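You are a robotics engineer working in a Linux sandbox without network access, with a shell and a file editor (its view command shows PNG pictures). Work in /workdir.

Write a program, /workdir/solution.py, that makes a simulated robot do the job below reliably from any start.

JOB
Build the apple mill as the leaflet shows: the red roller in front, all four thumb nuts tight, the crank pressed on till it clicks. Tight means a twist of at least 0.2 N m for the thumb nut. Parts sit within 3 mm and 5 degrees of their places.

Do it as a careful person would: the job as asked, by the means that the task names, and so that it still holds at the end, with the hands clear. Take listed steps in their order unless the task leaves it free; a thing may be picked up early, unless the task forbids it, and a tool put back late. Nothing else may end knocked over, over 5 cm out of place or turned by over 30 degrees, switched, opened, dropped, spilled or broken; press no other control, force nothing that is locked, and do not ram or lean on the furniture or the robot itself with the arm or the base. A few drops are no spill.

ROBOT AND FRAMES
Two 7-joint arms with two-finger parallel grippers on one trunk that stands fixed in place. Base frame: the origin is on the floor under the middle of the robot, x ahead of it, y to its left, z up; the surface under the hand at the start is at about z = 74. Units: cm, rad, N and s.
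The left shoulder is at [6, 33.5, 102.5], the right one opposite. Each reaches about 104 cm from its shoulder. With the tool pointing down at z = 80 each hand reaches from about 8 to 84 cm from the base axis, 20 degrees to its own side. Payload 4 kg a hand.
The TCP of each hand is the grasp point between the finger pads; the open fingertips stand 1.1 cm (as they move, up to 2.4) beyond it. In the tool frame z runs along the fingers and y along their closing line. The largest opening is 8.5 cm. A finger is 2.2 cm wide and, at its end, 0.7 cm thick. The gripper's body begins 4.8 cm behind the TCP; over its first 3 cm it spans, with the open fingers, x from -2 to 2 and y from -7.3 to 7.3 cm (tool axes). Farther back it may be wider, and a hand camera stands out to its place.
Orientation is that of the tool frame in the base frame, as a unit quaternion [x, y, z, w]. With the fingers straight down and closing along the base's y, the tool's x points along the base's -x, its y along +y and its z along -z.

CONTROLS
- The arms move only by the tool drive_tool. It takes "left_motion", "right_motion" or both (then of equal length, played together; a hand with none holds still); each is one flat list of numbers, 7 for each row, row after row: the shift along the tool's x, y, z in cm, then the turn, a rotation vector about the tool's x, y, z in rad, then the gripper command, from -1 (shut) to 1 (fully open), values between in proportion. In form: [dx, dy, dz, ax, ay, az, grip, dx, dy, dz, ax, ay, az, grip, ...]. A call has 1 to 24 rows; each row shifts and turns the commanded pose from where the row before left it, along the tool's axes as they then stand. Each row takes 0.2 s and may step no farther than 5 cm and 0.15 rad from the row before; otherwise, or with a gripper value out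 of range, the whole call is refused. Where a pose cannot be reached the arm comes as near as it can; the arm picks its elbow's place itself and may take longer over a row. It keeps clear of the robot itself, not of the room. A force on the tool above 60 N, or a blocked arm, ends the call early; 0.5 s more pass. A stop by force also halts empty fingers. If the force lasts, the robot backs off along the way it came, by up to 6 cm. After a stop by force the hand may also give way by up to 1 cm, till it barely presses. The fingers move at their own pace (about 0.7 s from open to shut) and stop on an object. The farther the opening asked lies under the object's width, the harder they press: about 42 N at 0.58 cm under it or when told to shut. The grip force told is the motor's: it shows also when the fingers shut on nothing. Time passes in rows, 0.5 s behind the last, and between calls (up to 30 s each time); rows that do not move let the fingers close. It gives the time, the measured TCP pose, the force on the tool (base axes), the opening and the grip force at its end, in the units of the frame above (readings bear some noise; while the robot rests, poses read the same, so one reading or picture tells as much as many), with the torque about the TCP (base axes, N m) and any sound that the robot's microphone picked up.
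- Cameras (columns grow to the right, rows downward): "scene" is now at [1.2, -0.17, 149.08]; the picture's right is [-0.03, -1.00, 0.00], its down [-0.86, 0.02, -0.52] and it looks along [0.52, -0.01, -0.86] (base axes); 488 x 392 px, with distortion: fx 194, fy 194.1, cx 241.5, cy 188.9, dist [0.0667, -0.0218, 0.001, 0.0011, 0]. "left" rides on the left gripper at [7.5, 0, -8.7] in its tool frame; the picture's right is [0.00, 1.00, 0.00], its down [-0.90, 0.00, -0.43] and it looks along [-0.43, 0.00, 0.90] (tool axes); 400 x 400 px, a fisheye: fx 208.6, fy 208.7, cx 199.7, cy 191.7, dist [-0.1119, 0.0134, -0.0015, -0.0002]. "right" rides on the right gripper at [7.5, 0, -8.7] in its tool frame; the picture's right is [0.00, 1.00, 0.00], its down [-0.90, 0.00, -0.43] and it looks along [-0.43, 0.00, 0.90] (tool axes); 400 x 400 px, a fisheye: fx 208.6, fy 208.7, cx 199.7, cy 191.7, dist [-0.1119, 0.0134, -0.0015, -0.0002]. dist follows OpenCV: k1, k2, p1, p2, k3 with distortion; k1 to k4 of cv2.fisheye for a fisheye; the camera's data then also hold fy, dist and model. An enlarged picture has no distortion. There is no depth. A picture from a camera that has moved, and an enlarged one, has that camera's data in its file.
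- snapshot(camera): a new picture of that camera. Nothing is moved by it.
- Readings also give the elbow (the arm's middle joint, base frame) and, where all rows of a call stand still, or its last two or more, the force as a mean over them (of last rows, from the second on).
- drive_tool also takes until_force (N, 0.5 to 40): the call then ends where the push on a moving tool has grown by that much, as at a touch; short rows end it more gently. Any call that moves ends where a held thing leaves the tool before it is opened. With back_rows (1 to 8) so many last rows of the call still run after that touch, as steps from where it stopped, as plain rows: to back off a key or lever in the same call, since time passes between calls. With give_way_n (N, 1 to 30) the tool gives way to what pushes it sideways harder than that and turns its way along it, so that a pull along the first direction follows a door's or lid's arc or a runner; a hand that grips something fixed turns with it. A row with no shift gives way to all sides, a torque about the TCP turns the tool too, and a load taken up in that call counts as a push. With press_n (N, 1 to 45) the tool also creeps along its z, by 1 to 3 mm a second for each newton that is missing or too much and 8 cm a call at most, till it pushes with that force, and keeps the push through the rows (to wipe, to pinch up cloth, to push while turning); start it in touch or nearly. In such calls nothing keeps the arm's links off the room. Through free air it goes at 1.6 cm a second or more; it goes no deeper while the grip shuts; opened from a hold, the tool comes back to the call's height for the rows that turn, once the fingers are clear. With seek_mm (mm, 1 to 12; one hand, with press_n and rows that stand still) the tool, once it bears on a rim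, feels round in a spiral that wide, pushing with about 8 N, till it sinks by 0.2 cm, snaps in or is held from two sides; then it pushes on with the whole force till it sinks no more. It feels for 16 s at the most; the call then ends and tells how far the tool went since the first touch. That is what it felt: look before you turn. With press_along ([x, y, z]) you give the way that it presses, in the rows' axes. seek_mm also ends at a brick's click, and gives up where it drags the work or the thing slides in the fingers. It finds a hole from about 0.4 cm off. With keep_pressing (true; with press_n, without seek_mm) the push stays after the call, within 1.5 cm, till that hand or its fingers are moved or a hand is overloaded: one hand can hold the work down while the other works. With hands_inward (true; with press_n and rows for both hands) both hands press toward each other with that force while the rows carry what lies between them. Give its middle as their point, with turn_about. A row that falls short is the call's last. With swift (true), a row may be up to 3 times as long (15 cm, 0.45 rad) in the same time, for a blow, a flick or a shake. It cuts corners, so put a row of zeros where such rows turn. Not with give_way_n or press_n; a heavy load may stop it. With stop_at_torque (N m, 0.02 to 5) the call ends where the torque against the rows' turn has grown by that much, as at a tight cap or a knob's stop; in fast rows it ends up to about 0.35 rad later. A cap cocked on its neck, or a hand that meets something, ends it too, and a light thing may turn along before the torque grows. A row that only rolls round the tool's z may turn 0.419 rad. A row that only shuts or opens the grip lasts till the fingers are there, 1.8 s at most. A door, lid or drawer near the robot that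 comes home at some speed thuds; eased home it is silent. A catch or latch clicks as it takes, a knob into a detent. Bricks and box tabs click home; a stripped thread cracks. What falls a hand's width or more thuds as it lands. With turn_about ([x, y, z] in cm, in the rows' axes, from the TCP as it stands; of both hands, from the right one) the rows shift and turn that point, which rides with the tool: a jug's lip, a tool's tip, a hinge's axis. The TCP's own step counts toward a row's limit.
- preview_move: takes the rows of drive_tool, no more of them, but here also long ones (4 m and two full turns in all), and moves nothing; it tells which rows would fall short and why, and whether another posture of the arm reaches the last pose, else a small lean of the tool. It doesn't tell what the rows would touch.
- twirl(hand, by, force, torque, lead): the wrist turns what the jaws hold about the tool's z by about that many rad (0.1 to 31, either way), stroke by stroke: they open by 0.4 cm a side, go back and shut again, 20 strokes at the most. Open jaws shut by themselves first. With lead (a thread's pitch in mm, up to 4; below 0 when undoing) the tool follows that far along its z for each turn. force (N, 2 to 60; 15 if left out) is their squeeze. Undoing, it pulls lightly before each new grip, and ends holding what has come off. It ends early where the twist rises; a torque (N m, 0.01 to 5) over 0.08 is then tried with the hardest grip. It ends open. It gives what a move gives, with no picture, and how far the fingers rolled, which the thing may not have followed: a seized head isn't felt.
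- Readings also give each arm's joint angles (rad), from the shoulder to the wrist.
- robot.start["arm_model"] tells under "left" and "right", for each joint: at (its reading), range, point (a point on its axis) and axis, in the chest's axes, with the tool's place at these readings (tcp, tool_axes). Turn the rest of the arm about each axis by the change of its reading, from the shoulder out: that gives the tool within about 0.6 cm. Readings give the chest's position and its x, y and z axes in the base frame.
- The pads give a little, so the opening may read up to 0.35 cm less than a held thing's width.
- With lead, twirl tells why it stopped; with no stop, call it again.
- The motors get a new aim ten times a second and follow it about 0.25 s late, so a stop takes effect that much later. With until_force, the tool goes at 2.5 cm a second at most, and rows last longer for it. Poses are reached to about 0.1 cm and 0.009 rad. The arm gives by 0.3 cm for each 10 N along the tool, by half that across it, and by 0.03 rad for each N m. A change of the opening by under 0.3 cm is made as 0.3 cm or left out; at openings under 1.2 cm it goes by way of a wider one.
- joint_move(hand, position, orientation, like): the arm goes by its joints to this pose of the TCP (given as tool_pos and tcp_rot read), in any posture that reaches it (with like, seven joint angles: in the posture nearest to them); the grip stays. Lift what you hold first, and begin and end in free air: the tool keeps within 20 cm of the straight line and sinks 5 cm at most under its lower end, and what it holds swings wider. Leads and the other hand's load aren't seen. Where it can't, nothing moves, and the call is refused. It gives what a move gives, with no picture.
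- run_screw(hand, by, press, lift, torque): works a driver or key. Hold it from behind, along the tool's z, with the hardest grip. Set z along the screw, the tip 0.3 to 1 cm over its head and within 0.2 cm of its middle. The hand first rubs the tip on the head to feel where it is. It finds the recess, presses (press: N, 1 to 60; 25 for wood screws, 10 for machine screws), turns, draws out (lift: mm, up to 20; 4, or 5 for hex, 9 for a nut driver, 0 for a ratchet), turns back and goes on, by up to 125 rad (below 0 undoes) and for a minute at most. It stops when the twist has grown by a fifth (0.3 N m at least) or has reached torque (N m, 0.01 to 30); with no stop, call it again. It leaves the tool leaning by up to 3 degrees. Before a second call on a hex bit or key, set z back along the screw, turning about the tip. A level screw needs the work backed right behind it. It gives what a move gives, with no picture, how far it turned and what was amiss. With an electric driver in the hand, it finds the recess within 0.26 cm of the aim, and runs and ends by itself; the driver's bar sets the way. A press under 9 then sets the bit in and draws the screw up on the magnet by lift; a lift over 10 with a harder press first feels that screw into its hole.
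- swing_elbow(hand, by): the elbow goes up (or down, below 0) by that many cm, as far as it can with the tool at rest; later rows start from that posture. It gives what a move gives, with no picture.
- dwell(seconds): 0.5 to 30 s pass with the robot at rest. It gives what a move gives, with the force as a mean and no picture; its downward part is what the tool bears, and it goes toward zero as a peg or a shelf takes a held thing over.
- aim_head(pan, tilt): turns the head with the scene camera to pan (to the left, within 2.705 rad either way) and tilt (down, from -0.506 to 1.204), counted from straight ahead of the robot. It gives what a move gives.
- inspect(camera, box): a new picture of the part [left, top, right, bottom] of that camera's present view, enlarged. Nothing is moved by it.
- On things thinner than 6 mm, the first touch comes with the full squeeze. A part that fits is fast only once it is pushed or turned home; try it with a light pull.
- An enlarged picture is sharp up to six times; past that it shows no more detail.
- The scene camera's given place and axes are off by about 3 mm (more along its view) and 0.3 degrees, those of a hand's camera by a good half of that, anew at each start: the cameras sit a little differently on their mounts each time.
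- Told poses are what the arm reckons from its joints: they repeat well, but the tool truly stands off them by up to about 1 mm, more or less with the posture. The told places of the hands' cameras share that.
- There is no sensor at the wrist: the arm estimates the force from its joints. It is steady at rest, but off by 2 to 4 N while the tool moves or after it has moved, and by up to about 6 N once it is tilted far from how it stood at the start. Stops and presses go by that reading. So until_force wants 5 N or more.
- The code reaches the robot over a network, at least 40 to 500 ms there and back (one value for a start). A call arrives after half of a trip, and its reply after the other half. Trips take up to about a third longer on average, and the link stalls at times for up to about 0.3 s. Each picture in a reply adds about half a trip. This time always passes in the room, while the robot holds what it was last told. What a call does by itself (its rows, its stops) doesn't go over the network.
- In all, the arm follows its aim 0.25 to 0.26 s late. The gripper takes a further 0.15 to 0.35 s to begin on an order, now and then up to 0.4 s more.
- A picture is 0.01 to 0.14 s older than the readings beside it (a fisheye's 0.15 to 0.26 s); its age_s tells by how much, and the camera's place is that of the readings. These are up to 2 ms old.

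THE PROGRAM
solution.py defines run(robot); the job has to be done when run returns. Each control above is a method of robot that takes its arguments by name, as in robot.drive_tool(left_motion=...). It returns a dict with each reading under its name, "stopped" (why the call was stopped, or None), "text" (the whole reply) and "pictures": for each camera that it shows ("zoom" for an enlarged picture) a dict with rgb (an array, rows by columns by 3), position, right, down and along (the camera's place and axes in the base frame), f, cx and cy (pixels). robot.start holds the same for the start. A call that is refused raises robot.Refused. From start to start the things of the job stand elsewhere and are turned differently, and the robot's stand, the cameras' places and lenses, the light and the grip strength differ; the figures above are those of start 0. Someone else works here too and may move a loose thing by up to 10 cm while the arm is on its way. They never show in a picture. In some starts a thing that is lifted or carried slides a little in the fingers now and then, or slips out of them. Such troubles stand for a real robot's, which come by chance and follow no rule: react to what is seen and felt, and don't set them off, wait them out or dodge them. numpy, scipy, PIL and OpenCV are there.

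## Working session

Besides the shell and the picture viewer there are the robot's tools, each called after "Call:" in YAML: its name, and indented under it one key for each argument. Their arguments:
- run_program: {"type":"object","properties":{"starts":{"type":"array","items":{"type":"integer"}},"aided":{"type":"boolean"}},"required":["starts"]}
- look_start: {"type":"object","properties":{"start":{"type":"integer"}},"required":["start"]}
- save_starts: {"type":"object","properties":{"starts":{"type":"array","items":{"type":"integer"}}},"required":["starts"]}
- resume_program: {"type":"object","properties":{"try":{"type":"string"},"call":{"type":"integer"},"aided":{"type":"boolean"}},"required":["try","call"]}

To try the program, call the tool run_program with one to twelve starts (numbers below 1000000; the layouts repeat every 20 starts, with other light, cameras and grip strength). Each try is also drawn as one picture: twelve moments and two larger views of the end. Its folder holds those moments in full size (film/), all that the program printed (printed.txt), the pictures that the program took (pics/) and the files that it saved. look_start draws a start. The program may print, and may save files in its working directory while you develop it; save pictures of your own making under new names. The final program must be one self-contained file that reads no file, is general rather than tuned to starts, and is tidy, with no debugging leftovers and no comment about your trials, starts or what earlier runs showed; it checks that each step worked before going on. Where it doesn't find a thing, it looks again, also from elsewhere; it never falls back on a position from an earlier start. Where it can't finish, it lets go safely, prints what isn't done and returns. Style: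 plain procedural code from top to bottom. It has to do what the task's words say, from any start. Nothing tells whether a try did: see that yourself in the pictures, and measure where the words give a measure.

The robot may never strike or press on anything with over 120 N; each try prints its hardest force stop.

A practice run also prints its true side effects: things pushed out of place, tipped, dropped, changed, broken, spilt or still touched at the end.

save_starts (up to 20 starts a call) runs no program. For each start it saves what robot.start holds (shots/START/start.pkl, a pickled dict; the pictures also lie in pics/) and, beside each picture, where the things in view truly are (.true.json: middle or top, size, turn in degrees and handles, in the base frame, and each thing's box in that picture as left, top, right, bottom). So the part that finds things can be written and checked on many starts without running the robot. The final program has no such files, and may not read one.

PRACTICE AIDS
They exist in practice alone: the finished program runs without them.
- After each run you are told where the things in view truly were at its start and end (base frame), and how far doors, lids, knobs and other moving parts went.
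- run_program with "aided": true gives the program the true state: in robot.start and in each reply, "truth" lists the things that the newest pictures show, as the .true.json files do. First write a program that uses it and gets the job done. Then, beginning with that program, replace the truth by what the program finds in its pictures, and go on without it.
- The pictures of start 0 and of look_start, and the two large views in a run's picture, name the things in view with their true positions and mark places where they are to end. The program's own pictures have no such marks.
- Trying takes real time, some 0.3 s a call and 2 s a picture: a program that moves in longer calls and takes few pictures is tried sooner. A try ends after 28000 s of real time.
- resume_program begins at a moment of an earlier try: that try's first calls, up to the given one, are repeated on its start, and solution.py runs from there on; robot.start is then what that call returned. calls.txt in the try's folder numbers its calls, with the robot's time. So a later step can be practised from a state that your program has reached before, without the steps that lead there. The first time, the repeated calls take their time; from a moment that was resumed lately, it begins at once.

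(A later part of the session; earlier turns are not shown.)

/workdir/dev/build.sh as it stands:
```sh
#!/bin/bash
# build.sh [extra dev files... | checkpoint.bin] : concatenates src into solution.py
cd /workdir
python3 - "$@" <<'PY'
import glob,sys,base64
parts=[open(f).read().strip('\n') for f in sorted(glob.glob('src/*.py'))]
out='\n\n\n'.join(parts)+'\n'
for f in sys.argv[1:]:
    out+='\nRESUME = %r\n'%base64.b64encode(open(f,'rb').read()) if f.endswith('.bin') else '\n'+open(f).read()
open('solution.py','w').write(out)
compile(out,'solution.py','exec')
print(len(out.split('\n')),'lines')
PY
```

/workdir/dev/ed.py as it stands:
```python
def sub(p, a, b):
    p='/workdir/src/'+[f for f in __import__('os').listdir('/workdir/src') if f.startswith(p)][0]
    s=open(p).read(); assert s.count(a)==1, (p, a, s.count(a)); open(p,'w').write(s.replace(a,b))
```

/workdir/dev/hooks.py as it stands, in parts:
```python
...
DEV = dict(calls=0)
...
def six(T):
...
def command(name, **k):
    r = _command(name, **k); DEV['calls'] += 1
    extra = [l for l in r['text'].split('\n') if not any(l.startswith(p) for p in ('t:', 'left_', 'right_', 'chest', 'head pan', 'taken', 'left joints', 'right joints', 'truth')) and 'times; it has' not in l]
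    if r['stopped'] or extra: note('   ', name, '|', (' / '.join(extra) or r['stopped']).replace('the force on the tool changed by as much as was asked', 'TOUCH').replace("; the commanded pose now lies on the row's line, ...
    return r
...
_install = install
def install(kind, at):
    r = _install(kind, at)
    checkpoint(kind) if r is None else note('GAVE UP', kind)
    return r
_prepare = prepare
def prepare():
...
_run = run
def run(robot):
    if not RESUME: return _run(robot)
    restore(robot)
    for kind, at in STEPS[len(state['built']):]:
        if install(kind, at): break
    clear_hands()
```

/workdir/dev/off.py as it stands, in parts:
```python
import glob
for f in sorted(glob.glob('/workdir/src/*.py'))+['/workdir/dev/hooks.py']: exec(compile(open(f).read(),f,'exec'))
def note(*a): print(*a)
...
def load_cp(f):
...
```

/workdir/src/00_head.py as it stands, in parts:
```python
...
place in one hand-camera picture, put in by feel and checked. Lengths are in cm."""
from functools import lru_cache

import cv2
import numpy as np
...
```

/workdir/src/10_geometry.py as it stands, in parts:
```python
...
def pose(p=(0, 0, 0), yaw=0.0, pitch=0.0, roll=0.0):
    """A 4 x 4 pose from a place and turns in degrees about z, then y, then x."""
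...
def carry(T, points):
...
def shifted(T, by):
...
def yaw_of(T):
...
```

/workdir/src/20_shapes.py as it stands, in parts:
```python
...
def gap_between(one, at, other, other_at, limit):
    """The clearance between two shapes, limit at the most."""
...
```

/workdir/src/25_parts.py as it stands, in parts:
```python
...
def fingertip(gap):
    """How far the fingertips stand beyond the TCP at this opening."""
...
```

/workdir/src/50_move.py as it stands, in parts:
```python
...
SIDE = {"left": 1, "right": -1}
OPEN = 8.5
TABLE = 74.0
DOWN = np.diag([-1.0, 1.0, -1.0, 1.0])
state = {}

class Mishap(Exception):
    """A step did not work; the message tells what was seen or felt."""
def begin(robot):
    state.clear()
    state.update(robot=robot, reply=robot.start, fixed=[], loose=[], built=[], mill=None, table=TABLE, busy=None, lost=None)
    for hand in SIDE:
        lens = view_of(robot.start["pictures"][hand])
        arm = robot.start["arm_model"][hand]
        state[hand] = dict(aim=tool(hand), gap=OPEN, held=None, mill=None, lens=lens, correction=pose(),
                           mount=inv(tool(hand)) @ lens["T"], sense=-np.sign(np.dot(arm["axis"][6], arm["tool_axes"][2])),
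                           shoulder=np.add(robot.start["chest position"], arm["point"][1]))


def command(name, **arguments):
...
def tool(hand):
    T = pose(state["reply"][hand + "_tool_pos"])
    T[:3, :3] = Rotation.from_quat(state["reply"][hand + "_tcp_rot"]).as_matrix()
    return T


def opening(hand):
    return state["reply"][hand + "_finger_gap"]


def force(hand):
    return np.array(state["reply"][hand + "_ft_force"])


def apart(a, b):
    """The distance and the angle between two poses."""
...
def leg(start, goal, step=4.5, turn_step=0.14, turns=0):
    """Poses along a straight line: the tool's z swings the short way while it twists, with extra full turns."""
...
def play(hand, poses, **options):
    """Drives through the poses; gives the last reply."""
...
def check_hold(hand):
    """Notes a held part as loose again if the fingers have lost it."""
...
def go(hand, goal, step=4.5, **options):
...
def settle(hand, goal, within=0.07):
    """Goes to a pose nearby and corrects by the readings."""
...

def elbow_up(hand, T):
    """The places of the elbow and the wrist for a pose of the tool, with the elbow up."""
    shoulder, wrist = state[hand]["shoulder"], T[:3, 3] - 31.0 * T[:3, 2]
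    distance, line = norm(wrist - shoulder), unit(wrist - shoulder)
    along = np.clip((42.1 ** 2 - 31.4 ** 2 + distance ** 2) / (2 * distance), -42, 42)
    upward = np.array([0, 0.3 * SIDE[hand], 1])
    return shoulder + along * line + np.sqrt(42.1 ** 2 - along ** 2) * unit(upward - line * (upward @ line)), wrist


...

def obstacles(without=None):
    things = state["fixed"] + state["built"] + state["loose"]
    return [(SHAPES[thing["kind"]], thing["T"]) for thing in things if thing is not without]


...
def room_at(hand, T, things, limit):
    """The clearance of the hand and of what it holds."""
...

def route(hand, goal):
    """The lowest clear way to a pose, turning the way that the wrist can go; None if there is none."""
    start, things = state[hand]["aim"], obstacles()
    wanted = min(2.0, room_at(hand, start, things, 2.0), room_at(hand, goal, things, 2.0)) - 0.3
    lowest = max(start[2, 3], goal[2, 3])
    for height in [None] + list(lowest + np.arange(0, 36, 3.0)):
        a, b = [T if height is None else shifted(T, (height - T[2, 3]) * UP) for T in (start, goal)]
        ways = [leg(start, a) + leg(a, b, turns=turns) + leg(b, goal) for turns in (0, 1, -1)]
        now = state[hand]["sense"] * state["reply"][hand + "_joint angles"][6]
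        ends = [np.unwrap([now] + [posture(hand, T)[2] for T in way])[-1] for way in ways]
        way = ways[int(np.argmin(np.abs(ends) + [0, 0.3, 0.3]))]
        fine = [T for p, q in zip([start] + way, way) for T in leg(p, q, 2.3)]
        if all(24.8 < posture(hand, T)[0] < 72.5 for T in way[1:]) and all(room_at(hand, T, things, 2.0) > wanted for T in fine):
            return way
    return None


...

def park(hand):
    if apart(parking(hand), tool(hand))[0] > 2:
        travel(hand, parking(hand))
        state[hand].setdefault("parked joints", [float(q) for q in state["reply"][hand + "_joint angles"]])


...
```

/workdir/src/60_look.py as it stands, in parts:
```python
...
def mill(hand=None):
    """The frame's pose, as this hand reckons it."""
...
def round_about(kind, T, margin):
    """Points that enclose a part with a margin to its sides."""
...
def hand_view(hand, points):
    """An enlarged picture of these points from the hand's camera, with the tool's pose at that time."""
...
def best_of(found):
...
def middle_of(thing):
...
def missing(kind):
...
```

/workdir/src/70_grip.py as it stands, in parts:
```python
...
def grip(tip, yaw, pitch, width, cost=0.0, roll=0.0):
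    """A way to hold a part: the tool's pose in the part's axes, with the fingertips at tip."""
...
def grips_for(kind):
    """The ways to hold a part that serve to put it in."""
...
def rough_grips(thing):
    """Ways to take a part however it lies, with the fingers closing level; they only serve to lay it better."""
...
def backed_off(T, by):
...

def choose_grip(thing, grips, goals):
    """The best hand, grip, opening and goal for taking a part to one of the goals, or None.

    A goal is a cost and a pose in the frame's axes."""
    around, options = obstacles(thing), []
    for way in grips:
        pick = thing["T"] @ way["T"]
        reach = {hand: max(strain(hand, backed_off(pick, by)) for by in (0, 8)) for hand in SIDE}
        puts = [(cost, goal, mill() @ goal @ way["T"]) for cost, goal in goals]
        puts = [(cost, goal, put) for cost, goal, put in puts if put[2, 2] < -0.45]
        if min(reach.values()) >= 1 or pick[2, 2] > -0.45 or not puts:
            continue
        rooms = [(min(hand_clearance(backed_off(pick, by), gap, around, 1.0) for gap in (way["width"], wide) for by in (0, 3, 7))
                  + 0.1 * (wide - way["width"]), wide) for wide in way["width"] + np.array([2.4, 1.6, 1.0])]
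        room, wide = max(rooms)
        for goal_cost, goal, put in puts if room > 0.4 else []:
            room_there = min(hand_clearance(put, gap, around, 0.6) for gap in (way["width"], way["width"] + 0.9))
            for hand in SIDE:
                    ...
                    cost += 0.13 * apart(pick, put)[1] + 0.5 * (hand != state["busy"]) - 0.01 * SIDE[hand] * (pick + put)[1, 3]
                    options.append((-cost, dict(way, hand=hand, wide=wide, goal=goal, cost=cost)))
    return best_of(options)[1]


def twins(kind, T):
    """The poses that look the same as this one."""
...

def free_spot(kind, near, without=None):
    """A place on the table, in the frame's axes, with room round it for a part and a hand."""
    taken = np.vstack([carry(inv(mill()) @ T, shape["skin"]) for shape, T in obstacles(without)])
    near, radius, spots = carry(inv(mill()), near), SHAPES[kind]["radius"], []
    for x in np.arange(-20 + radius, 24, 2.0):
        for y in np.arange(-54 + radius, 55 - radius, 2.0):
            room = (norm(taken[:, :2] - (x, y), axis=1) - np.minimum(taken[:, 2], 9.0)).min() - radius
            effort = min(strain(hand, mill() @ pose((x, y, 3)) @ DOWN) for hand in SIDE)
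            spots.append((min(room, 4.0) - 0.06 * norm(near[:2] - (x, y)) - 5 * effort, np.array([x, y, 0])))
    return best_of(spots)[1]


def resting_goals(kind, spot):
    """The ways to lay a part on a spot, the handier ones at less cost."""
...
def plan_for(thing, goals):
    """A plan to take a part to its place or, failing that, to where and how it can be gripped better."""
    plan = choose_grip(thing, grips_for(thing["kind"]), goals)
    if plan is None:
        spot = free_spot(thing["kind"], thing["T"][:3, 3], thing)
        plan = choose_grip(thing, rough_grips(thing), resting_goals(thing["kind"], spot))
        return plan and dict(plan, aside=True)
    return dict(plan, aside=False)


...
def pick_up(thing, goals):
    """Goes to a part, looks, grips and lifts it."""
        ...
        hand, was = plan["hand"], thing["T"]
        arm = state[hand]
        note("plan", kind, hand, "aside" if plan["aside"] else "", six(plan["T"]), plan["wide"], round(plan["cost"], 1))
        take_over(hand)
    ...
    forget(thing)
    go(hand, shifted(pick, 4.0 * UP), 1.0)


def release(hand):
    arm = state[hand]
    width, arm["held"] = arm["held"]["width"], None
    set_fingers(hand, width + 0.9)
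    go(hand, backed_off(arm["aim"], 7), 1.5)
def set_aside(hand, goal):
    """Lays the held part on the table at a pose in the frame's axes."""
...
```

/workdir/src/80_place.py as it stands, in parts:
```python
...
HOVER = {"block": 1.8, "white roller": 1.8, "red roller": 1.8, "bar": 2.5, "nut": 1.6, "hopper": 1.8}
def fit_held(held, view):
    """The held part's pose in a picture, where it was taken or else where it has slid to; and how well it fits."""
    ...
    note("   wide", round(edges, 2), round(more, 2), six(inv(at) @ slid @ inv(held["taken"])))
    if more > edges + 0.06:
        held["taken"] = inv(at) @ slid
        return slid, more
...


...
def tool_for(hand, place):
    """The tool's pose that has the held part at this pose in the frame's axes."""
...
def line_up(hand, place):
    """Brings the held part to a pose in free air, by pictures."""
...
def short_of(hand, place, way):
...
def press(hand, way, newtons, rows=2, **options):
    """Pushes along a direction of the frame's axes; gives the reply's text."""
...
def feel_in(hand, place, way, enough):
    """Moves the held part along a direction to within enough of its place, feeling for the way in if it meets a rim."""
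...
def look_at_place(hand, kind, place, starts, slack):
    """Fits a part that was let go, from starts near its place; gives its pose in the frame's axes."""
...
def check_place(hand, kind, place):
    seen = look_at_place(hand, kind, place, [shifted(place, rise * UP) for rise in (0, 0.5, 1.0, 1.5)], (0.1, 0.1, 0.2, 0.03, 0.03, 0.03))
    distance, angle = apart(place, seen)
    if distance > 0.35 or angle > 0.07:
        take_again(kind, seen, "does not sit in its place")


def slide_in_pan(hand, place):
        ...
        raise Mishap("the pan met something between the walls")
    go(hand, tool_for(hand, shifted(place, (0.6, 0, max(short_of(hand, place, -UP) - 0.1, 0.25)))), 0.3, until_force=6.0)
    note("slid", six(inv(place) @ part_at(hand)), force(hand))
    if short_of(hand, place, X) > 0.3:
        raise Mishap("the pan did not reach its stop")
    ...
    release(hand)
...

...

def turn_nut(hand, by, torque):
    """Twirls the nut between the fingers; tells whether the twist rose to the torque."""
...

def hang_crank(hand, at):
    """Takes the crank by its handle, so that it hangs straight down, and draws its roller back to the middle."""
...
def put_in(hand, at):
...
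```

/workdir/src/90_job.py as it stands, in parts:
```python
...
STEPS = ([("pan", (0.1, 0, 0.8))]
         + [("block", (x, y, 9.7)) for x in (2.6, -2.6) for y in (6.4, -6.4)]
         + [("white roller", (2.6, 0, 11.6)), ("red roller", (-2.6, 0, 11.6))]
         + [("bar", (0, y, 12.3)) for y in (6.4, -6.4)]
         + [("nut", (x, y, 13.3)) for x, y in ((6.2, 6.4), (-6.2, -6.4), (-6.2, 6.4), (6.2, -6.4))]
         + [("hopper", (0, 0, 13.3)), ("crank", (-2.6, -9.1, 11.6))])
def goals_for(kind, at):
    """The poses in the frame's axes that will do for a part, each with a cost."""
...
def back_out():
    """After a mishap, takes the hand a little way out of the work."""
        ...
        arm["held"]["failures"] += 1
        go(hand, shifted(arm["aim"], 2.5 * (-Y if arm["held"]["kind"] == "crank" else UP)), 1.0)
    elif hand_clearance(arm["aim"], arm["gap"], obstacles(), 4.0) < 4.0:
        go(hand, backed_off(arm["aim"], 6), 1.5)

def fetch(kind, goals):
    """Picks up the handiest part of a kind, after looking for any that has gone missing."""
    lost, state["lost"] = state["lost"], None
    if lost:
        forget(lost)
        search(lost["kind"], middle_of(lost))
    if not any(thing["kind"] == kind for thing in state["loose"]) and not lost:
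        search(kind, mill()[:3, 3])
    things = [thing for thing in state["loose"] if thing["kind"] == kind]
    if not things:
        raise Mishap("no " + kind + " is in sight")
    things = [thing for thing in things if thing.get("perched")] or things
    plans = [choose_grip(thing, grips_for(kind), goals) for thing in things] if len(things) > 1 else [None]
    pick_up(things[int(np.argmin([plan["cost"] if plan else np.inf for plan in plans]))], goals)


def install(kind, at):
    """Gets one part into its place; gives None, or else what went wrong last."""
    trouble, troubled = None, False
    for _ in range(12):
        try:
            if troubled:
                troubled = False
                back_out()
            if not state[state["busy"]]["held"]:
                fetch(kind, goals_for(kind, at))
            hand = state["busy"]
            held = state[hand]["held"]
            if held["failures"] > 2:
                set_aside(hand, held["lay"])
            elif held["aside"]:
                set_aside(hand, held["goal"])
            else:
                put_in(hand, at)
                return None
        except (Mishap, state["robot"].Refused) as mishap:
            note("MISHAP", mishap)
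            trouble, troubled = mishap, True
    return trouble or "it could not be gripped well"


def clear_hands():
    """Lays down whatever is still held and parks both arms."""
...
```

```bash
cd /workdir; cp -r src /tmp/src_020; python3 - <<'E'
import re
exec(open('dev/ed.py').read())
p='src/50_move.py'; s=open(p).read()
a=s.index('def elbow_up'); b=s.index('def obstacles')
s=s[:a]+'''def joints(hand):
    return np.array(state["reply"][hand + "_joint angles"])


def posture(hand, T):
    """For a pose of the tool, with the elbow straight up: the wrist's distance from the shoulder and the joint angles."""
    x, y, z = T[:3, 3] - WRIST * T[:3, 2] - state[hand]["shoulder"]
    distance, heading, side = norm((x, y, z)), np.arctan2(y, x), SIDE[hand]
    flex = np.arccos(np.clip((distance ** 2 - UPPER_ARM ** 2 - FOREARM ** 2) / (2 * UPPER_ARM * FOREARM), -1, 1))
    lean = np.arctan2(np.hypot(x, y), z) - np.arctan2(FOREARM * np.sin(flex), UPPER_ARM + FOREARM * np.cos(flex))
    R = Rotation.from_euler("ZY", [heading, lean + flex]).as_matrix().T @ T[:3, :3]
    wrist = [side * np.arctan2(R[1, 2], R[0, 2]), np.arccos(np.clip(R[2, 2], -1, 1)), side * np.arctan2(-R[2, 1], R[2, 0])]
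    return distance, np.array([-side * heading, lean, 0, flex] + wrist)


def strain(hand, T):
    """0 for an easy pose, 1 or more for one that is out of reach."""
    distance, angles = posture(hand, T)
    return max((28.0 - distance) / 3.0, (distance - 66.0) / 6.0, (angles[5] - 1.7) / 0.3, (0.5 - angles[5]) / 0.3,
               (abs(angles[4]) - 1.7) / 0.8, (abs(angles[6]) - 2.6) / 0.8, 0.0)


'''+s[b:]
a=s.index('def route'); b=s.index('def park(')
s=s[:a]+'''def passable(hand, poses, things, room):
    return all(strain(hand, T) < 1.08 and room_at(hand, T, things, 2.0) > room for T in poses)


def column(hand, T, things, room):
    """The poses straight above this one, as far up as the way is free."""
    poses = [T]
    while poses[-1][2, 3] < 112 and passable(hand, leg(poses[-1], shifted(poses[-1], 3 * UP), 1.6), things, room):
        poses.append(shifted(poses[-1], 3 * UP))
    return poses


def twist_for(hand, a, b):
    """The extra full turns, 0 or one either way, that keep the last joint within its range from one pose to another."""
    angles = [[joints(hand)[6]] + [posture(hand, T)[1][6] for T in leg(a, b, 9, 0.5, turns)] for turns in (0, 1, -1)]
    return (0, 1, -1)[int(np.argmin([np.abs(np.unwrap(way)[1:]).max() for way in angles] + np.array([0, 0.3, 0.3])))]


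def route(hand, goal):
    """The shortest clear way to a pose, as the poses up and across and the poses down again; None if there is none."""
    start, things = state[hand]["aim"], obstacles()
    least = min(2.0, room_at(hand, start, things, 2.0), room_at(hand, goal, things, 2.0)) - 0.3
    tops = sorted(((a, b) for a in column(hand, start, things, least) for b in column(hand, goal, things, least)),
                  key=lambda top: top[0][2, 3] + top[1][2, 3] + apart(*top)[0])
    for room in (1.7, least):
        for a, b in tops:
            if passable(hand, [a, b][room == least:], things, room):
                turns = twist_for(hand, a, b)
                if passable(hand, leg(a, b, 9, 0.6, turns), things, room) and passable(hand, leg(a, b, 2, 0.14, turns), things, room):
                    return leg(start, a) + [a] + leg(a, b, turns=turns) + [b], leg(b, goal) + [goal]
    return None


def move_joints(hand, T, like):
    """Goes to a pose by the joints; tells whether the robot agreed to."""
    try:
        command("joint_move", hand=hand, position=T[:3, 3].tolist(), like=[float(angle) for angle in like],
                orientation=Rotation.from_matrix(T[:3, :3]).as_quat().tolist())
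    except state["robot"].Refused:
        return False
    state[hand]["aim"] = T if apart(T, tool(hand))[0] < 0.15 else tool(hand)
    check_hold(hand)
    return True


def unwind(hand):
    """Moves of the tool wind up the shoulder bit by bit; this unwinds it in small steps with the tool at rest."""
    for _ in range(8):
        T, now = state[hand]["aim"], joints(hand)
        change = posture(hand, T)[1] - now
        if abs(now[2]) < 0.3 or np.abs(change[4:]).max() > 1.5 or abs(now[6] + change[6]) > 2.95 or room_at(hand, T, obstacles(), 2.0) < 1.2:
            return
        if not move_joints(hand, T, now + change * min(1.0, 0.45 / abs(now[2]))):
            return


def parking(hand):
    return pose((25, 62 * SIDE[hand], 112), 140 * SIDE[hand]) @ DOWN


def untangle(hand):
    """Lifts the hand and takes the arm by its joints to the posture in which it parks."""
    go(hand, column(hand, state[hand]["aim"], obstacles(), -1.0)[-1])
    if tool(hand)[2, 3] > 104:
        move_joints(hand, parking(hand), posture(hand, parking(hand))[1])


def travel(hand, goal):
    """Takes the hand to a pose through free air."""
    for attempt in range(3):
        way = route(hand, goal)
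        for poses in way or ():
            if play(hand, poses)["stopped"]:
                raise Mishap("the arm was stopped on its way")
            arrived = apart(poses[-1], tool(hand))[0] < 1.5 and apart(poses[-1], tool(hand))[1] < 0.05
            if poses is way[0]:
                unwind(hand)
            if not arrived:
                break
        if way and arrived:
            distance, angle = apart(goal, tool(hand))
            return settle(hand, goal, 0.15) if distance > 0.15 or angle > 0.01 else None
        if way is None or attempt > 0:
            untangle(hand)
    raise Mishap("the arm found no way")


'''+s[b:]
s=s.replace('''        travel(hand, parking(hand))
        state[hand].setdefault("parked joints", [float(q) for q in state["reply"][hand + "_joint angles"]])
''','''        travel(hand, parking(hand))
''')
s=s.replace('''TABLE = 74.0
''','''TABLE = 74.0
UPPER_ARM, FOREARM, WRIST = 42.1, 31.4, 31.0
''')
s=s.replace('''mount=inv(tool(hand)) @ lens["T"], sense=-np.sign(np.dot(arm["axis"][6], arm["tool_axes"][2])),
                           shoulder=np.add''','''mount=inv(tool(hand)) @ lens["T"],
                           shoulder=np.add''')
s=s.replace('busy=None, lost=None)','busy=None,\n                 lost=None, attempt=None, failed=[])')
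open(p,'w').write(s)
E
sed -n 1,25p src/50_move.py
```

```text
# ---------------------------------------------------------------- moving the arms

SIDE = {"left": 1, "right": -1}
OPEN = 8.5
TABLE = 74.0
UPPER_ARM, FOREARM, WRIST = 42.1, 31.4, 31.0
DOWN = np.diag([-1.0, 1.0, -1.0, 1.0])
state = {}


class Mishap(Exception):
    """A step did not work; the message tells what was seen or felt."""


def begin(robot):
    state.clear()
    state.update(robot=robot, reply=robot.start, fixed=[], loose=[], built=[], mill=None, table=TABLE, busy=None,
                 lost=None, attempt=None, failed=[])
    for hand in SIDE:
        lens = view_of(robot.start["pictures"][hand])
        arm = robot.start["arm_model"][hand]
        state[hand] = dict(aim=tool(hand), gap=OPEN, held=None, mill=None, lens=lens, correction=pose(),
                           mount=inv(tool(hand)) @ lens["T"],
                           shoulder=np.add(robot.start["chest position"], arm["point"][1]))
```

```bash
cd /workdir; python3 - <<'E'
exec(open('dev/ed.py').read())
sub('50','''    tops = sorted(((a, b) for a in column(hand, start, things, least) for b in column(hand, goal, things, least)),
                  key=lambda top: top[0][2, 3] + top[1][2, 3] + apart(*top)[0])
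    for room in (1.7, least):
        for a, b in tops:
            if passable(hand, [a, b][room == least:], things, room):
                turns = twist_for(hand, a, b)
                if passable(hand, leg(a, b, 9, 0.6, turns), things, room) and passable(hand, leg(a, b, 2, 0.14, turns), things, room):
                    return leg(start, a) + [a] + leg(a, b, turns=turns) + [b], leg(b, goal) + [goal]
''','''    columns = [column(hand, T, things, least) for T in (start, goal)]
    for room in (1.7, least):
        tops = product(*[[T for T in poses if room_at(hand, T, things, 2.0) > room] for poses in columns])
        for a, b in sorted(tops, key=lambda top: top[0][2, 3] + top[1][2, 3] + apart(*top)[0]):
            turns = twist_for(hand, a, b)
            if all(passable(hand, leg(a, b, step, step / 14, turns), things, room) for step in (9, 2)):
                return leg(start, a) + [a] + leg(a, b, turns=turns) + [b], leg(b, goal) + [goal]
''')
sub('50','''        arm = robot.start["arm_model"][hand]
        state[hand] = dict(aim=tool(hand), gap=OPEN, held=None, mill=None, lens=lens, correction=pose(),
                           mount=inv(tool(hand)) @ lens["T"],
                           shoulder=np.add(robot.start["chest position"], arm["point"][1]))
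''','''        shoulder = np.add(robot.start["chest position"], robot.start["arm_model"][hand]["point"][1])
        state[hand] = dict(aim=tool(hand), gap=OPEN, held=None, mill=None, lens=lens, correction=pose(),
                           mount=inv(tool(hand)) @ lens["T"], shoulder=shoulder)
''')
sub('00','from functools import lru_cache\n','from functools import lru_cache\nfrom itertools import product\n')

# plans
sub('70','''                    options.append((-cost, dict(way''','''                    cost += 3 * sum(by == hand and np.less(apart(T, pick), (1.5, 0.2)).all() for by, T in state["failed"])
                    options.append((-cost, dict(way''')
sub('70','''            effort = min(strain(hand, mill() @ pose((x, y, 3)) @ DOWN) for hand in SIDE)
            spots.append((min(room, 4.0) - 0.06 * norm(near[:2] - (x, y)) - 5 * effort, np.array([x, y, 0])))
    return best_of(spots)[1]
''','''            efforts = [strain(hand, mill() @ pose((x, y, 3)) @ DOWN @ pose(yaw=90 * SIDE[hand])) for hand in SIDE]
            worth = min(room, 4.0) - 0.04 * norm(near[:2] - (x, y)) - 5 * min(efforts) - 2 * min(max(efforts), 1)
            spots += [(worth, np.array([x, y, 0]))] if room > 1 else []
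    chosen = []
    for _, spot in sorted(spots, key=lambda item: -item[0]):
        if len(chosen) < 4 and all(norm(spot - other) > 9 for other in chosen):
            chosen.append(spot)
    return chosen
''')
sub('70','''def free_spot(kind, near, without=None):
    """A place on the table, in the frame's axes, with room round it for a part and a hand."""
    taken = np.vstack([carry(inv(mill()) @ T, shape["skin"]) for shape, T in obstacles(without)])
    near, radius, spots = carry(inv(mill()), near), SHAPES[kind]["radius"], []
''','''def free_spots(thing):
    """A few places on the table, in the frame's axes, with room for a part and a hand; best where both hands reach."""
    taken = np.vstack([carry(inv(mill()) @ T, shape["skin"]) for shape, T in obstacles(thing)])
    near, radius, spots = carry(inv(mill()), thing["T"][:3, 3]), SHAPES[thing["kind"]]["radius"], []
''')
sub('70','''    plan = choose_grip(thing, grips_for(thing["kind"]), goals)
    if plan is None:
        spot = free_spot(thing["kind"], thing["T"][:3, 3], thing)
        plan = choose_grip(thing, rough_grips(thing), resting_goals(thing["kind"], spot))
        return plan and dict(plan, aside=True)
    return dict(plan, aside=False)
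''','''    kind, fallback = thing["kind"], None
    plan = choose_grip(thing, grips_for(kind), goals)
    if plan:
        return dict(plan, aside=False)
    for spot in free_spots(thing):
        rests = resting_goals(kind, spot)
        for _ in range(4):
            plan = choose_grip(thing, rough_grips(thing), rests)
            if plan is None:
                break
            if choose_grip(thing, grips_for(kind), goals, mill() @ plan["goal"]):
                return dict(plan, aside=True)
            fallback = fallback or dict(plan, aside=True)
            rests = [(cost, rest) for cost, rest in rests if apart(rest, plan["goal"])[1] > 0.1]
    return fallback
''')
sub('70','''def choose_grip(thing, grips, goals):
    """The best hand, grip, opening and goal for taking a part to one of the goals, or None.

    A goal is a cost and a pose in the frame's axes."""
    around, options = obstacles(thing), []
    for way in grips:
        pick = thing["T"] @ way["T"]
''','''def choose_grip(thing, grips, goals, lying=None):
    """The best hand, grip, opening and goal for taking a part, as it lies or would lie, to one of the goals; or None.

    A goal is a cost and a pose in the frame's axes."""
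    around, options = obstacles(thing), []
    for way in grips:
        pick = (thing["T"] if lying is None else lying) @ way["T"]
''')
sub('70','''        arm = state[hand]
        note("plan"''','''        arm, state["attempt"] = state[hand], (hand, was @ plan["T"])
        note("plan"''')
sub('70','''    go(hand, shifted(pick, 4.0 * UP), 1.0)
''','''    go(hand, shifted(pick, 4.0 * UP), 1.0)
    if not plan["aside"] and fit_held(arm["held"], hand_view(hand, round_about(kind, tool(hand) @ taken, 1.0)))[1] < 0.3:
        go(hand, pick, 0.3, until_force=6.0)
        release(hand)
        state["lost"] = thing
        raise Mishap("the " + kind + " does not lie in the fingers as meant")
''')
# conservative slide
sub('80','''    if more > edges + 0.06:
''','''    if more > edges + (0.06 if held["failures"] or edges < 0.45 else 0.16):
''')
# pan
sub('80','''(0.6, 0, max(short_of(hand, place, -UP) - 0.1, 0.25)))), 0.3, until_force=6.0)''','''(1.2, 0, max(short_of(hand, place, -UP) - 0.1, 0.25)))), 0.3, until_force=8.0)''')
sub('80','''    if short_of(hand, place, X) > 0.3:''','''    if short_of(hand, place, X) > 0.5:''')
sub('80','''    distance, angle = apart(place, seen)
    if distance > 0.35 or angle > 0.07:
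''','''    off = (seen - place)[:3, 3]
    if norm(off[:2]) > 0.2 or abs(off[2]) > 0.33 or apart(place, seen)[1] > 0.07:
''')
s=open('src/80_place.py').read()
a=s.index('def turn_nut'); b=s.index('def hang_crank')
s=s[:a]+'''def start_thread(hand):
    """Turns the nut by half a turn under a light push; a light pull then tells whether the thread has caught."""
    aim = state[hand]["aim"]
    play(hand, leg(aim, aim @ pose(yaw=179), turn_step=0.2), press_n=8.0)
    height = tool(hand)[2, 3]
    press(hand, UP, 10.0)
    note("pulled", round(tool(hand)[2, 3] - height, 2), joints(hand))
    if tool(hand)[2, 3] > height + 0.25:
        raise Mishap("the nut's thread did not catch")
    press(hand, -UP, 2.0)


def turn_nut(hand, by, torque):
    """Twirls the nut between the fingers; gives the reply's text."""
    reply = command("twirl", hand=hand, by=by, force=20.0, torque=torque, lead=float(np.sign(by)))
    state[hand].update(aim=tool(hand), gap=opening(hand), held=None)
    return reply["text"]


def unscrew(hand, held):
    """Takes a nut that will not go down off its stud again, to be laid down and taken anew."""
    for _ in range(4):
        if "still held" in turn_nut(hand, -31.0, 1.0):
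            state[hand].update(gap=0.0, held=dict(held, failures=2))
            break
    raise Mishap("the nut did not come tight")


def screw_on(hand, place):
    """Sets the nut on its stud and turns it till it sits on the bar and is tight."""
    arm, held, rise, jams = state[hand], state[hand]["held"], 0.6, 0
    place = min(twins("nut", place), key=lambda T: abs(posture(hand, mill() @ T @ inv(held["T"]))[1][6] + 1.6 * SIDE[hand]))
    line_up(hand, shifted(place, HOVER["nut"] * UP))
    feel_in(hand, place, -UP, 0.8)
    start_thread(hand)
    for _ in range(9):
        stopped = "rose to the torque" in turn_nut(hand, 31.0, 0.35)
        starts = [shifted(place, guess * UP) for guess in (max(rise - 0.2, 0), 0, 0.5)]
        rise = look_at_place(hand, "nut", place, starts, (0.06, 0.06, 0.4, 0.02, 0.02, 0.001))[2, 3] - place[2, 3]
        over = carry(arm["seen"], place[:3, 3] + (rise + 0.6 + fingertip(2.65)) * UP)
        settle(hand, pose(over, yaw_of(tool(hand) @ DOWN)) @ DOWN, 0.1)
        if stopped and rise < 0.2 and "rose to the torque" in turn_nut(hand, 1.5, 0.5):
            return go(hand, backed_off(arm["aim"], 7), 1.5)
        jams += stopped
        if jams > 2:
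            break
    unscrew(hand, held)


def press_till_click(hand, pushes):
    """Pushes along the shaft harder and harder, then eases off; tells whether a click was heard."""
    for newtons in pushes:
        text = press(hand, Y, newtons, 5)
        clicked = "snap" in text or "click" in text
        note("press", newtons, six(inv(mill(hand)) @ tool(hand)), force(hand))
        if clicked:
            break
    press(hand, Y, 2.0)
    return clicked


def push_crank_home(hand, at):
    """Pushes on the end of the crank's hub with shut fingers, which cannot slide past it."""
    touch = mill(hand) @ pose(at, pitch=90) @ grip((0.78, -3.2, 0), 0, -45, 0.0, roll=90)["T"]
    before = shifted(touch, -2.0 * mill()[:3, 1])
    state[hand]["gap"] = 0.0
    travel(hand, backed_off(before, 6))
    for _ in range(3):
        settle(hand, before, 0.15)
        if not go(hand, shifted(touch, 1.0 * mill()[:3, 1]), 0.3, until_force=8.0)["stopped"]:
            break
        clicked = press_till_click(hand, (32.0, 45.0, 45.0))
        go(hand, before, 1.0)
        if clicked:
            return
    raise Mishap("the crank did not click")


def press_on_crank(hand, place):
    """Slides the crank onto the shaft and presses till it clicks."""
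    line_up(hand, shifted(place, -2.2 * Y))
    feel_in(hand, place, Y, 0.35)
    clicked = press_till_click(hand, (16.0, 24.0))
    release(hand)
    if not clicked:
        push_crank_home(hand, place[:3, 3])


'''+s[b:]
open('src/80_place.py','w').write(s)
sub('90','''        go(hand, shifted(arm["aim"], 2.5 * (-Y if arm["held"]["kind"] == "crank" else UP)), 1.0)
''','''        way = -mill()[:3, 1] if arm["held"]["kind"] == "crank" and not arm["held"]["aside"] else UP
        if go(hand, shifted(arm["aim"], 2.5 * way), 0.5, until_force=25.0)["stopped"]:
            release(hand)
''')
sub('90','''    trouble, troubled = None, False
''','''    trouble, troubled, state["failed"] = None, False, []
''')
sub('90','''            trouble, troubled = mishap, True
''','''            trouble, troubled = mishap, True
            state["failed"] += [state["attempt"]] if state["attempt"] else []
''')
E
grep -n "crank" src/70_grip.py | head; python3 - <<'E'
exec(open('/workdir/dev/off.py').read())
T=pose((-2.6,-9.1,11.6),pitch=90)@grip((0.78,-3.2,0),0,-45,0.0,roll=90)['T']; print(T, carry(T,[(s*1.1,0,fingertip(0)) for s in (-1,0,1)]))
E
```

```text
9:           "crank": [((0, -1.3, 0), UP, 2.6), ((0, -2.0, 0), X, 2.6), ((0, -1.2, 0), Y, 2.4),
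33:    if kind == "crank":
[[ -0.     1.     0.    -2.6 ]
 [  0.71   0.     0.71 -13.97]
 [  0.71   0.    -0.71  12.49]
 [  0.     0.     0.     1.  ]] [[ -2.6  -13.08  10.04]
 [ -2.6  -12.3   10.82]
 [ -2.6  -11.52  11.6 ]]
```

```bash
cd /workdir; python3 - <<'E'
exec(open('dev/ed.py').read())
sub('50','''    """A step did not work; the message tells what was seen or felt."""
''','''    """A step did not work and may be tried again; the message tells what was seen or felt."""


class Impasse(Exception):
    """The job cannot go on."""
''')
sub('80','''            state[hand].update(gap=0.0, held=dict(held, failures=2))
            break
    raise Mishap("the nut did not come tight")
''','''            state[hand].update(gap=0.0, held=dict(held, failures=2))
            raise Mishap("the nut did not come tight")
    raise Impasse("a nut is stuck on its stud")
''')
sub('80','''    raise Mishap("the crank did not click")''','''    raise Impasse("the crank did not click")''')
s=open('src/90_job.py').read()
a=s.index('def fetch'); b=s.index('def clear_hands')
s=s[:a]+'''def fetch(kind, goals):
    """Picks up the handiest part of a kind, after looking for any that has gone missing."""
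    lost, state["lost"] = state["lost"], None
    if lost:
        forget(lost)
        search(lost["kind"], middle_of(lost))
    if not any(thing["kind"] == kind for thing in state["loose"]):
        search(kind, mill()[:3, 3])
    things = [thing for thing in state["loose"] if thing["kind"] == kind]
    if not things:
        raise Impasse("no " + kind + " is in sight")
    things = [thing for thing in things if thing.get("perched")] or things
    plans = [choose_grip(thing, grips_for(kind), goals) for thing in things] if len(things) > 1 else [None]
    pick_up(things[int(np.argmin([plan["cost"] if plan else np.inf for plan in plans]))], goals)


def install(kind, at):
    """Gets one part into its place, trying again after a mishap."""
    trouble, troubled, state["failed"] = "the " + kind + " could not be gripped well", False, []
    for _ in range(16):
        try:
            if troubled:
                troubled = False
                back_out()
            if not state[state["busy"]]["held"]:
                fetch(kind, goals_for(kind, at))
            hand = state["busy"]
            held = state[hand]["held"]
            if held["failures"] > 2:
                set_aside(hand, held["lay"])
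            elif held["aside"]:
                set_aside(hand, held["goal"])
            else:
                return put_in(hand, at)
        except (Mishap, state["robot"].Refused) as mishap:
            note("MISHAP", mishap)
            trouble, troubled = mishap, True
            state["failed"] += [state["attempt"]] if state["attempt"] else []
    raise Impasse(trouble)


'''+s[b:]
a=s.index('def run(')
s=s[:a]+'''def run(robot):
    begin(robot)
    try:
        prepare()
        for kind, at in STEPS:
            install(kind, at)
        print("The apple mill is built.")
    except (Mishap, Impasse, robot.Refused) as trouble:
        print("Stopped:", trouble)
        print("Not done:", ", ".join(kind for kind, _ in STEPS[len(state["built"]):]))
    clear_hands()
'''
open('src/90_job.py','w').write(s)
s=open('dev/hooks.py').read()
s=s.replace('''    r = _install(kind, at)
    checkpoint(kind) if r is None else note('GAVE UP', kind)
    return r
''','''    try: _install(kind, at)
    except Impasse as e:
        note('GAVE UP', kind, e); raise
    checkpoint(kind)
''').replace('''    for kind, at in STEPS[len(state['built']):]:
        if install(kind, at): break
''','''    state.setdefault('failed', []); state.setdefault('attempt', None)
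    try:
        for kind, at in STEPS[len(state['built']):]: install(kind, at)
    except Impasse as e: print('Stopped', e)
''').replace('''    if r['stopped'] or extra:''','''    if name == 'joint_move': extra.append('q %s' % np.array(r[k['hand'] + '_joint angles']))
    if r['stopped'] or extra:''')
open('dev/hooks.py','w').write(s)
E
cat > dev/dry.py <<'E'
# kinematic dry run of the planning: python3 dev/dry.py seed cp_files...
import sys
exec(open('/workdir/dev/off.py').read())
def checkpoint(n): pass
def show(*a): pass
LOG=[]
def note(*a): LOG.append(' '.join(map(str,a)))
class Robot:
    class Refused(Exception): pass
def put(hand,T,prev=None):
    r=state['reply']; r[hand+'_tool_pos']=T[:3,3].copy(); r[hand+'_tcp_rot']=Rotation.from_matrix(T[:3,:3]).as_quat()
    q=posture(hand,T)[1]
    if prev is not None: q[6]=np.unwrap([prev,q[6]])[1]
    if abs(q[6])>3.5: LOG.append('WARN j7 %.2f'%q[6])
    r[hand+'_joint angles']=q; r[hand+'_ft_force']=np.zeros(3)
def play(hand,poses,**o):
    for T in poses:
        put(hand,T,joints(hand)[6]); state['reply']['t']+=0.2
        if strain(hand,T)>1.1: LOG.append('WARN strain %.2f %s'%(strain(hand,T),six(T)))
    state[hand]['aim']=poses[-1]
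    state['reply'][hand+'_finger_gap']=state[hand]['gap'] or DEV.get('width',0)
    return dict(stopped=None,text='snap')
def move_joints(hand,T,like):
    LOG.append('WARN joint move'); put(hand,T); state[hand]['aim']=T; return True
_plan_for=plan_for
def plan_for(thing,goals):
    p=_plan_for(thing,goals)
    if p: DEV['width']=p['width']
    return p
def look_again(hand,thing): return True
def hand_view(*a): return None
def fit_held(*a): return None,1
def see_held(hand,place): state[hand]['seen']=mill(hand)
def feel_in(hand,place,way,enough): go(hand,tool_for(hand,place))
def check_place(*a): pass
def look_at_place(hand,kind,place,*a): return place
def search(kind,near): LOG.append('WARN search'); state['loose'].append(DEV['last'])
_forget=forget
def forget(t): DEV['last']=t; _forget(t)
def turn_nut(hand,by,torque):
    state[hand].update(gap=4.0,held=None); state['reply'][hand+'_finger_gap']=4.0; return 'rose to the torque'
def command(name,**k): return dict(text='',stopped=None)
def jog(kind,rng):
    """moves one loose part of this kind by up to 10 cm, maybe tipped"""
    c=[t for t in state['loose'] if t['kind']==kind and not t.get('perched')]
    if not c: return
    t=c[rng.integers(len(c))]; sh=SHAPES[kind]
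    for _ in range(50):
        a=rng.uniform(0,6.28); d=rng.uniform(3,10)
        rest=sh['rests'][rng.integers(len(sh['rests']))] if rng.random()<0.3 else None
        p=t['T'][:3,3]+d*np.array([np.cos(a),np.sin(a),0])
        T=pose(p,rng.uniform(-30,30))@pose(-t['T'][:3,3])@t['T'] if rest is None else pose(np.r_[p[:2],state['table']],rng.uniform(0,360))@rest
        x,y,_=carry(inv(mill()),p)
        if p[0]>26 and abs(p[1])<55 and all(gap_between(sh,T,o,at,1.0)>=1.0 for o,at in obstacles(t)):
            t['T']=T; LOG.append('JOG %s %s'%(kind,six(T))); return
seed=int(sys.argv[1])
for f in sys.argv[2:]:
    load_cp(f); LOG.clear(); rng=np.random.default_rng([seed,sum(map(ord,f))])
    state.update(robot=Robot,reply=dict(t=0),failed=[],attempt=None)
    for h in SIDE: put(h,state[h]['aim']); state['reply'][h+'_finger_gap']=8.5
    t0=time.time(); res='ok'; slow=0
    try:
        for kind,at in STEPS:
            if seed and rng.random()<0.7: jog(kind,rng)
            t1=time.time(); install(kind,at); slow=max(slow,time.time()-t1)
        clear_hands()
    except Impasse as e: res='FAIL %s %s'%(kind,e)
    print(f.split('/')[1],seed,res,'cpu %.0f max %.0f'%(time.time()-t0,slow),'asides',sum('aside' in l for l in LOG),flush=True)
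    out=[l for l in LOG if l.startswith(('WARN','MISHAP'))]
    for l in (LOG[-12:] if res!='ok' else out[:4]): print('     ',l[:150])
E
(python3 dev/dry.py 0 runs/020_start{0,1,2,3,4,5}/cp_*ready.bin > /tmp/d0.txt 2>&1 &
python3 dev/dry.py 0 runs/020_start{6,7,8,9,10,11}/cp_*ready.bin > /tmp/d1.txt 2>&1; wait); cat /tmp/d0.txt /tmp/d1.txt
```

```text
020_start0 0 ok cpu 34 max 6 asides 0
020_start1 0 ok cpu 42 max 9 asides 1
020_start2 0 ok cpu 41 max 8 asides 1
020_start3 0 ok cpu 34 max 7 asides 1
020_start4 0 ok cpu 32 max 6 asides 0
020_start5 0 ok cpu 37 max 9 asides 1
020_start6 0 ok cpu 32 max 6 asides 0
020_start7 0 ok cpu 52 max 19 asides 1
020_start8 0 ok cpu 35 max 6 asides 0
020_start9 0 ok cpu 42 max 9 asides 1
020_start10 0 ok cpu 32 max 5 asides 0
020_start11 0 ok cpu 42 max 12 asides 1
      WARN joint move
```

```bash
cd /workdir; dev/build.sh dev/hooks.py; cp -r src /tmp/src_026; (for seed in 1 2 3; do nice -n 19 python3 dev/dry.py $seed runs/020_start*/cp_*ready.bin; done > /tmp/fuzz.txt 2>&1 &)
```

```text
1769 lines
```

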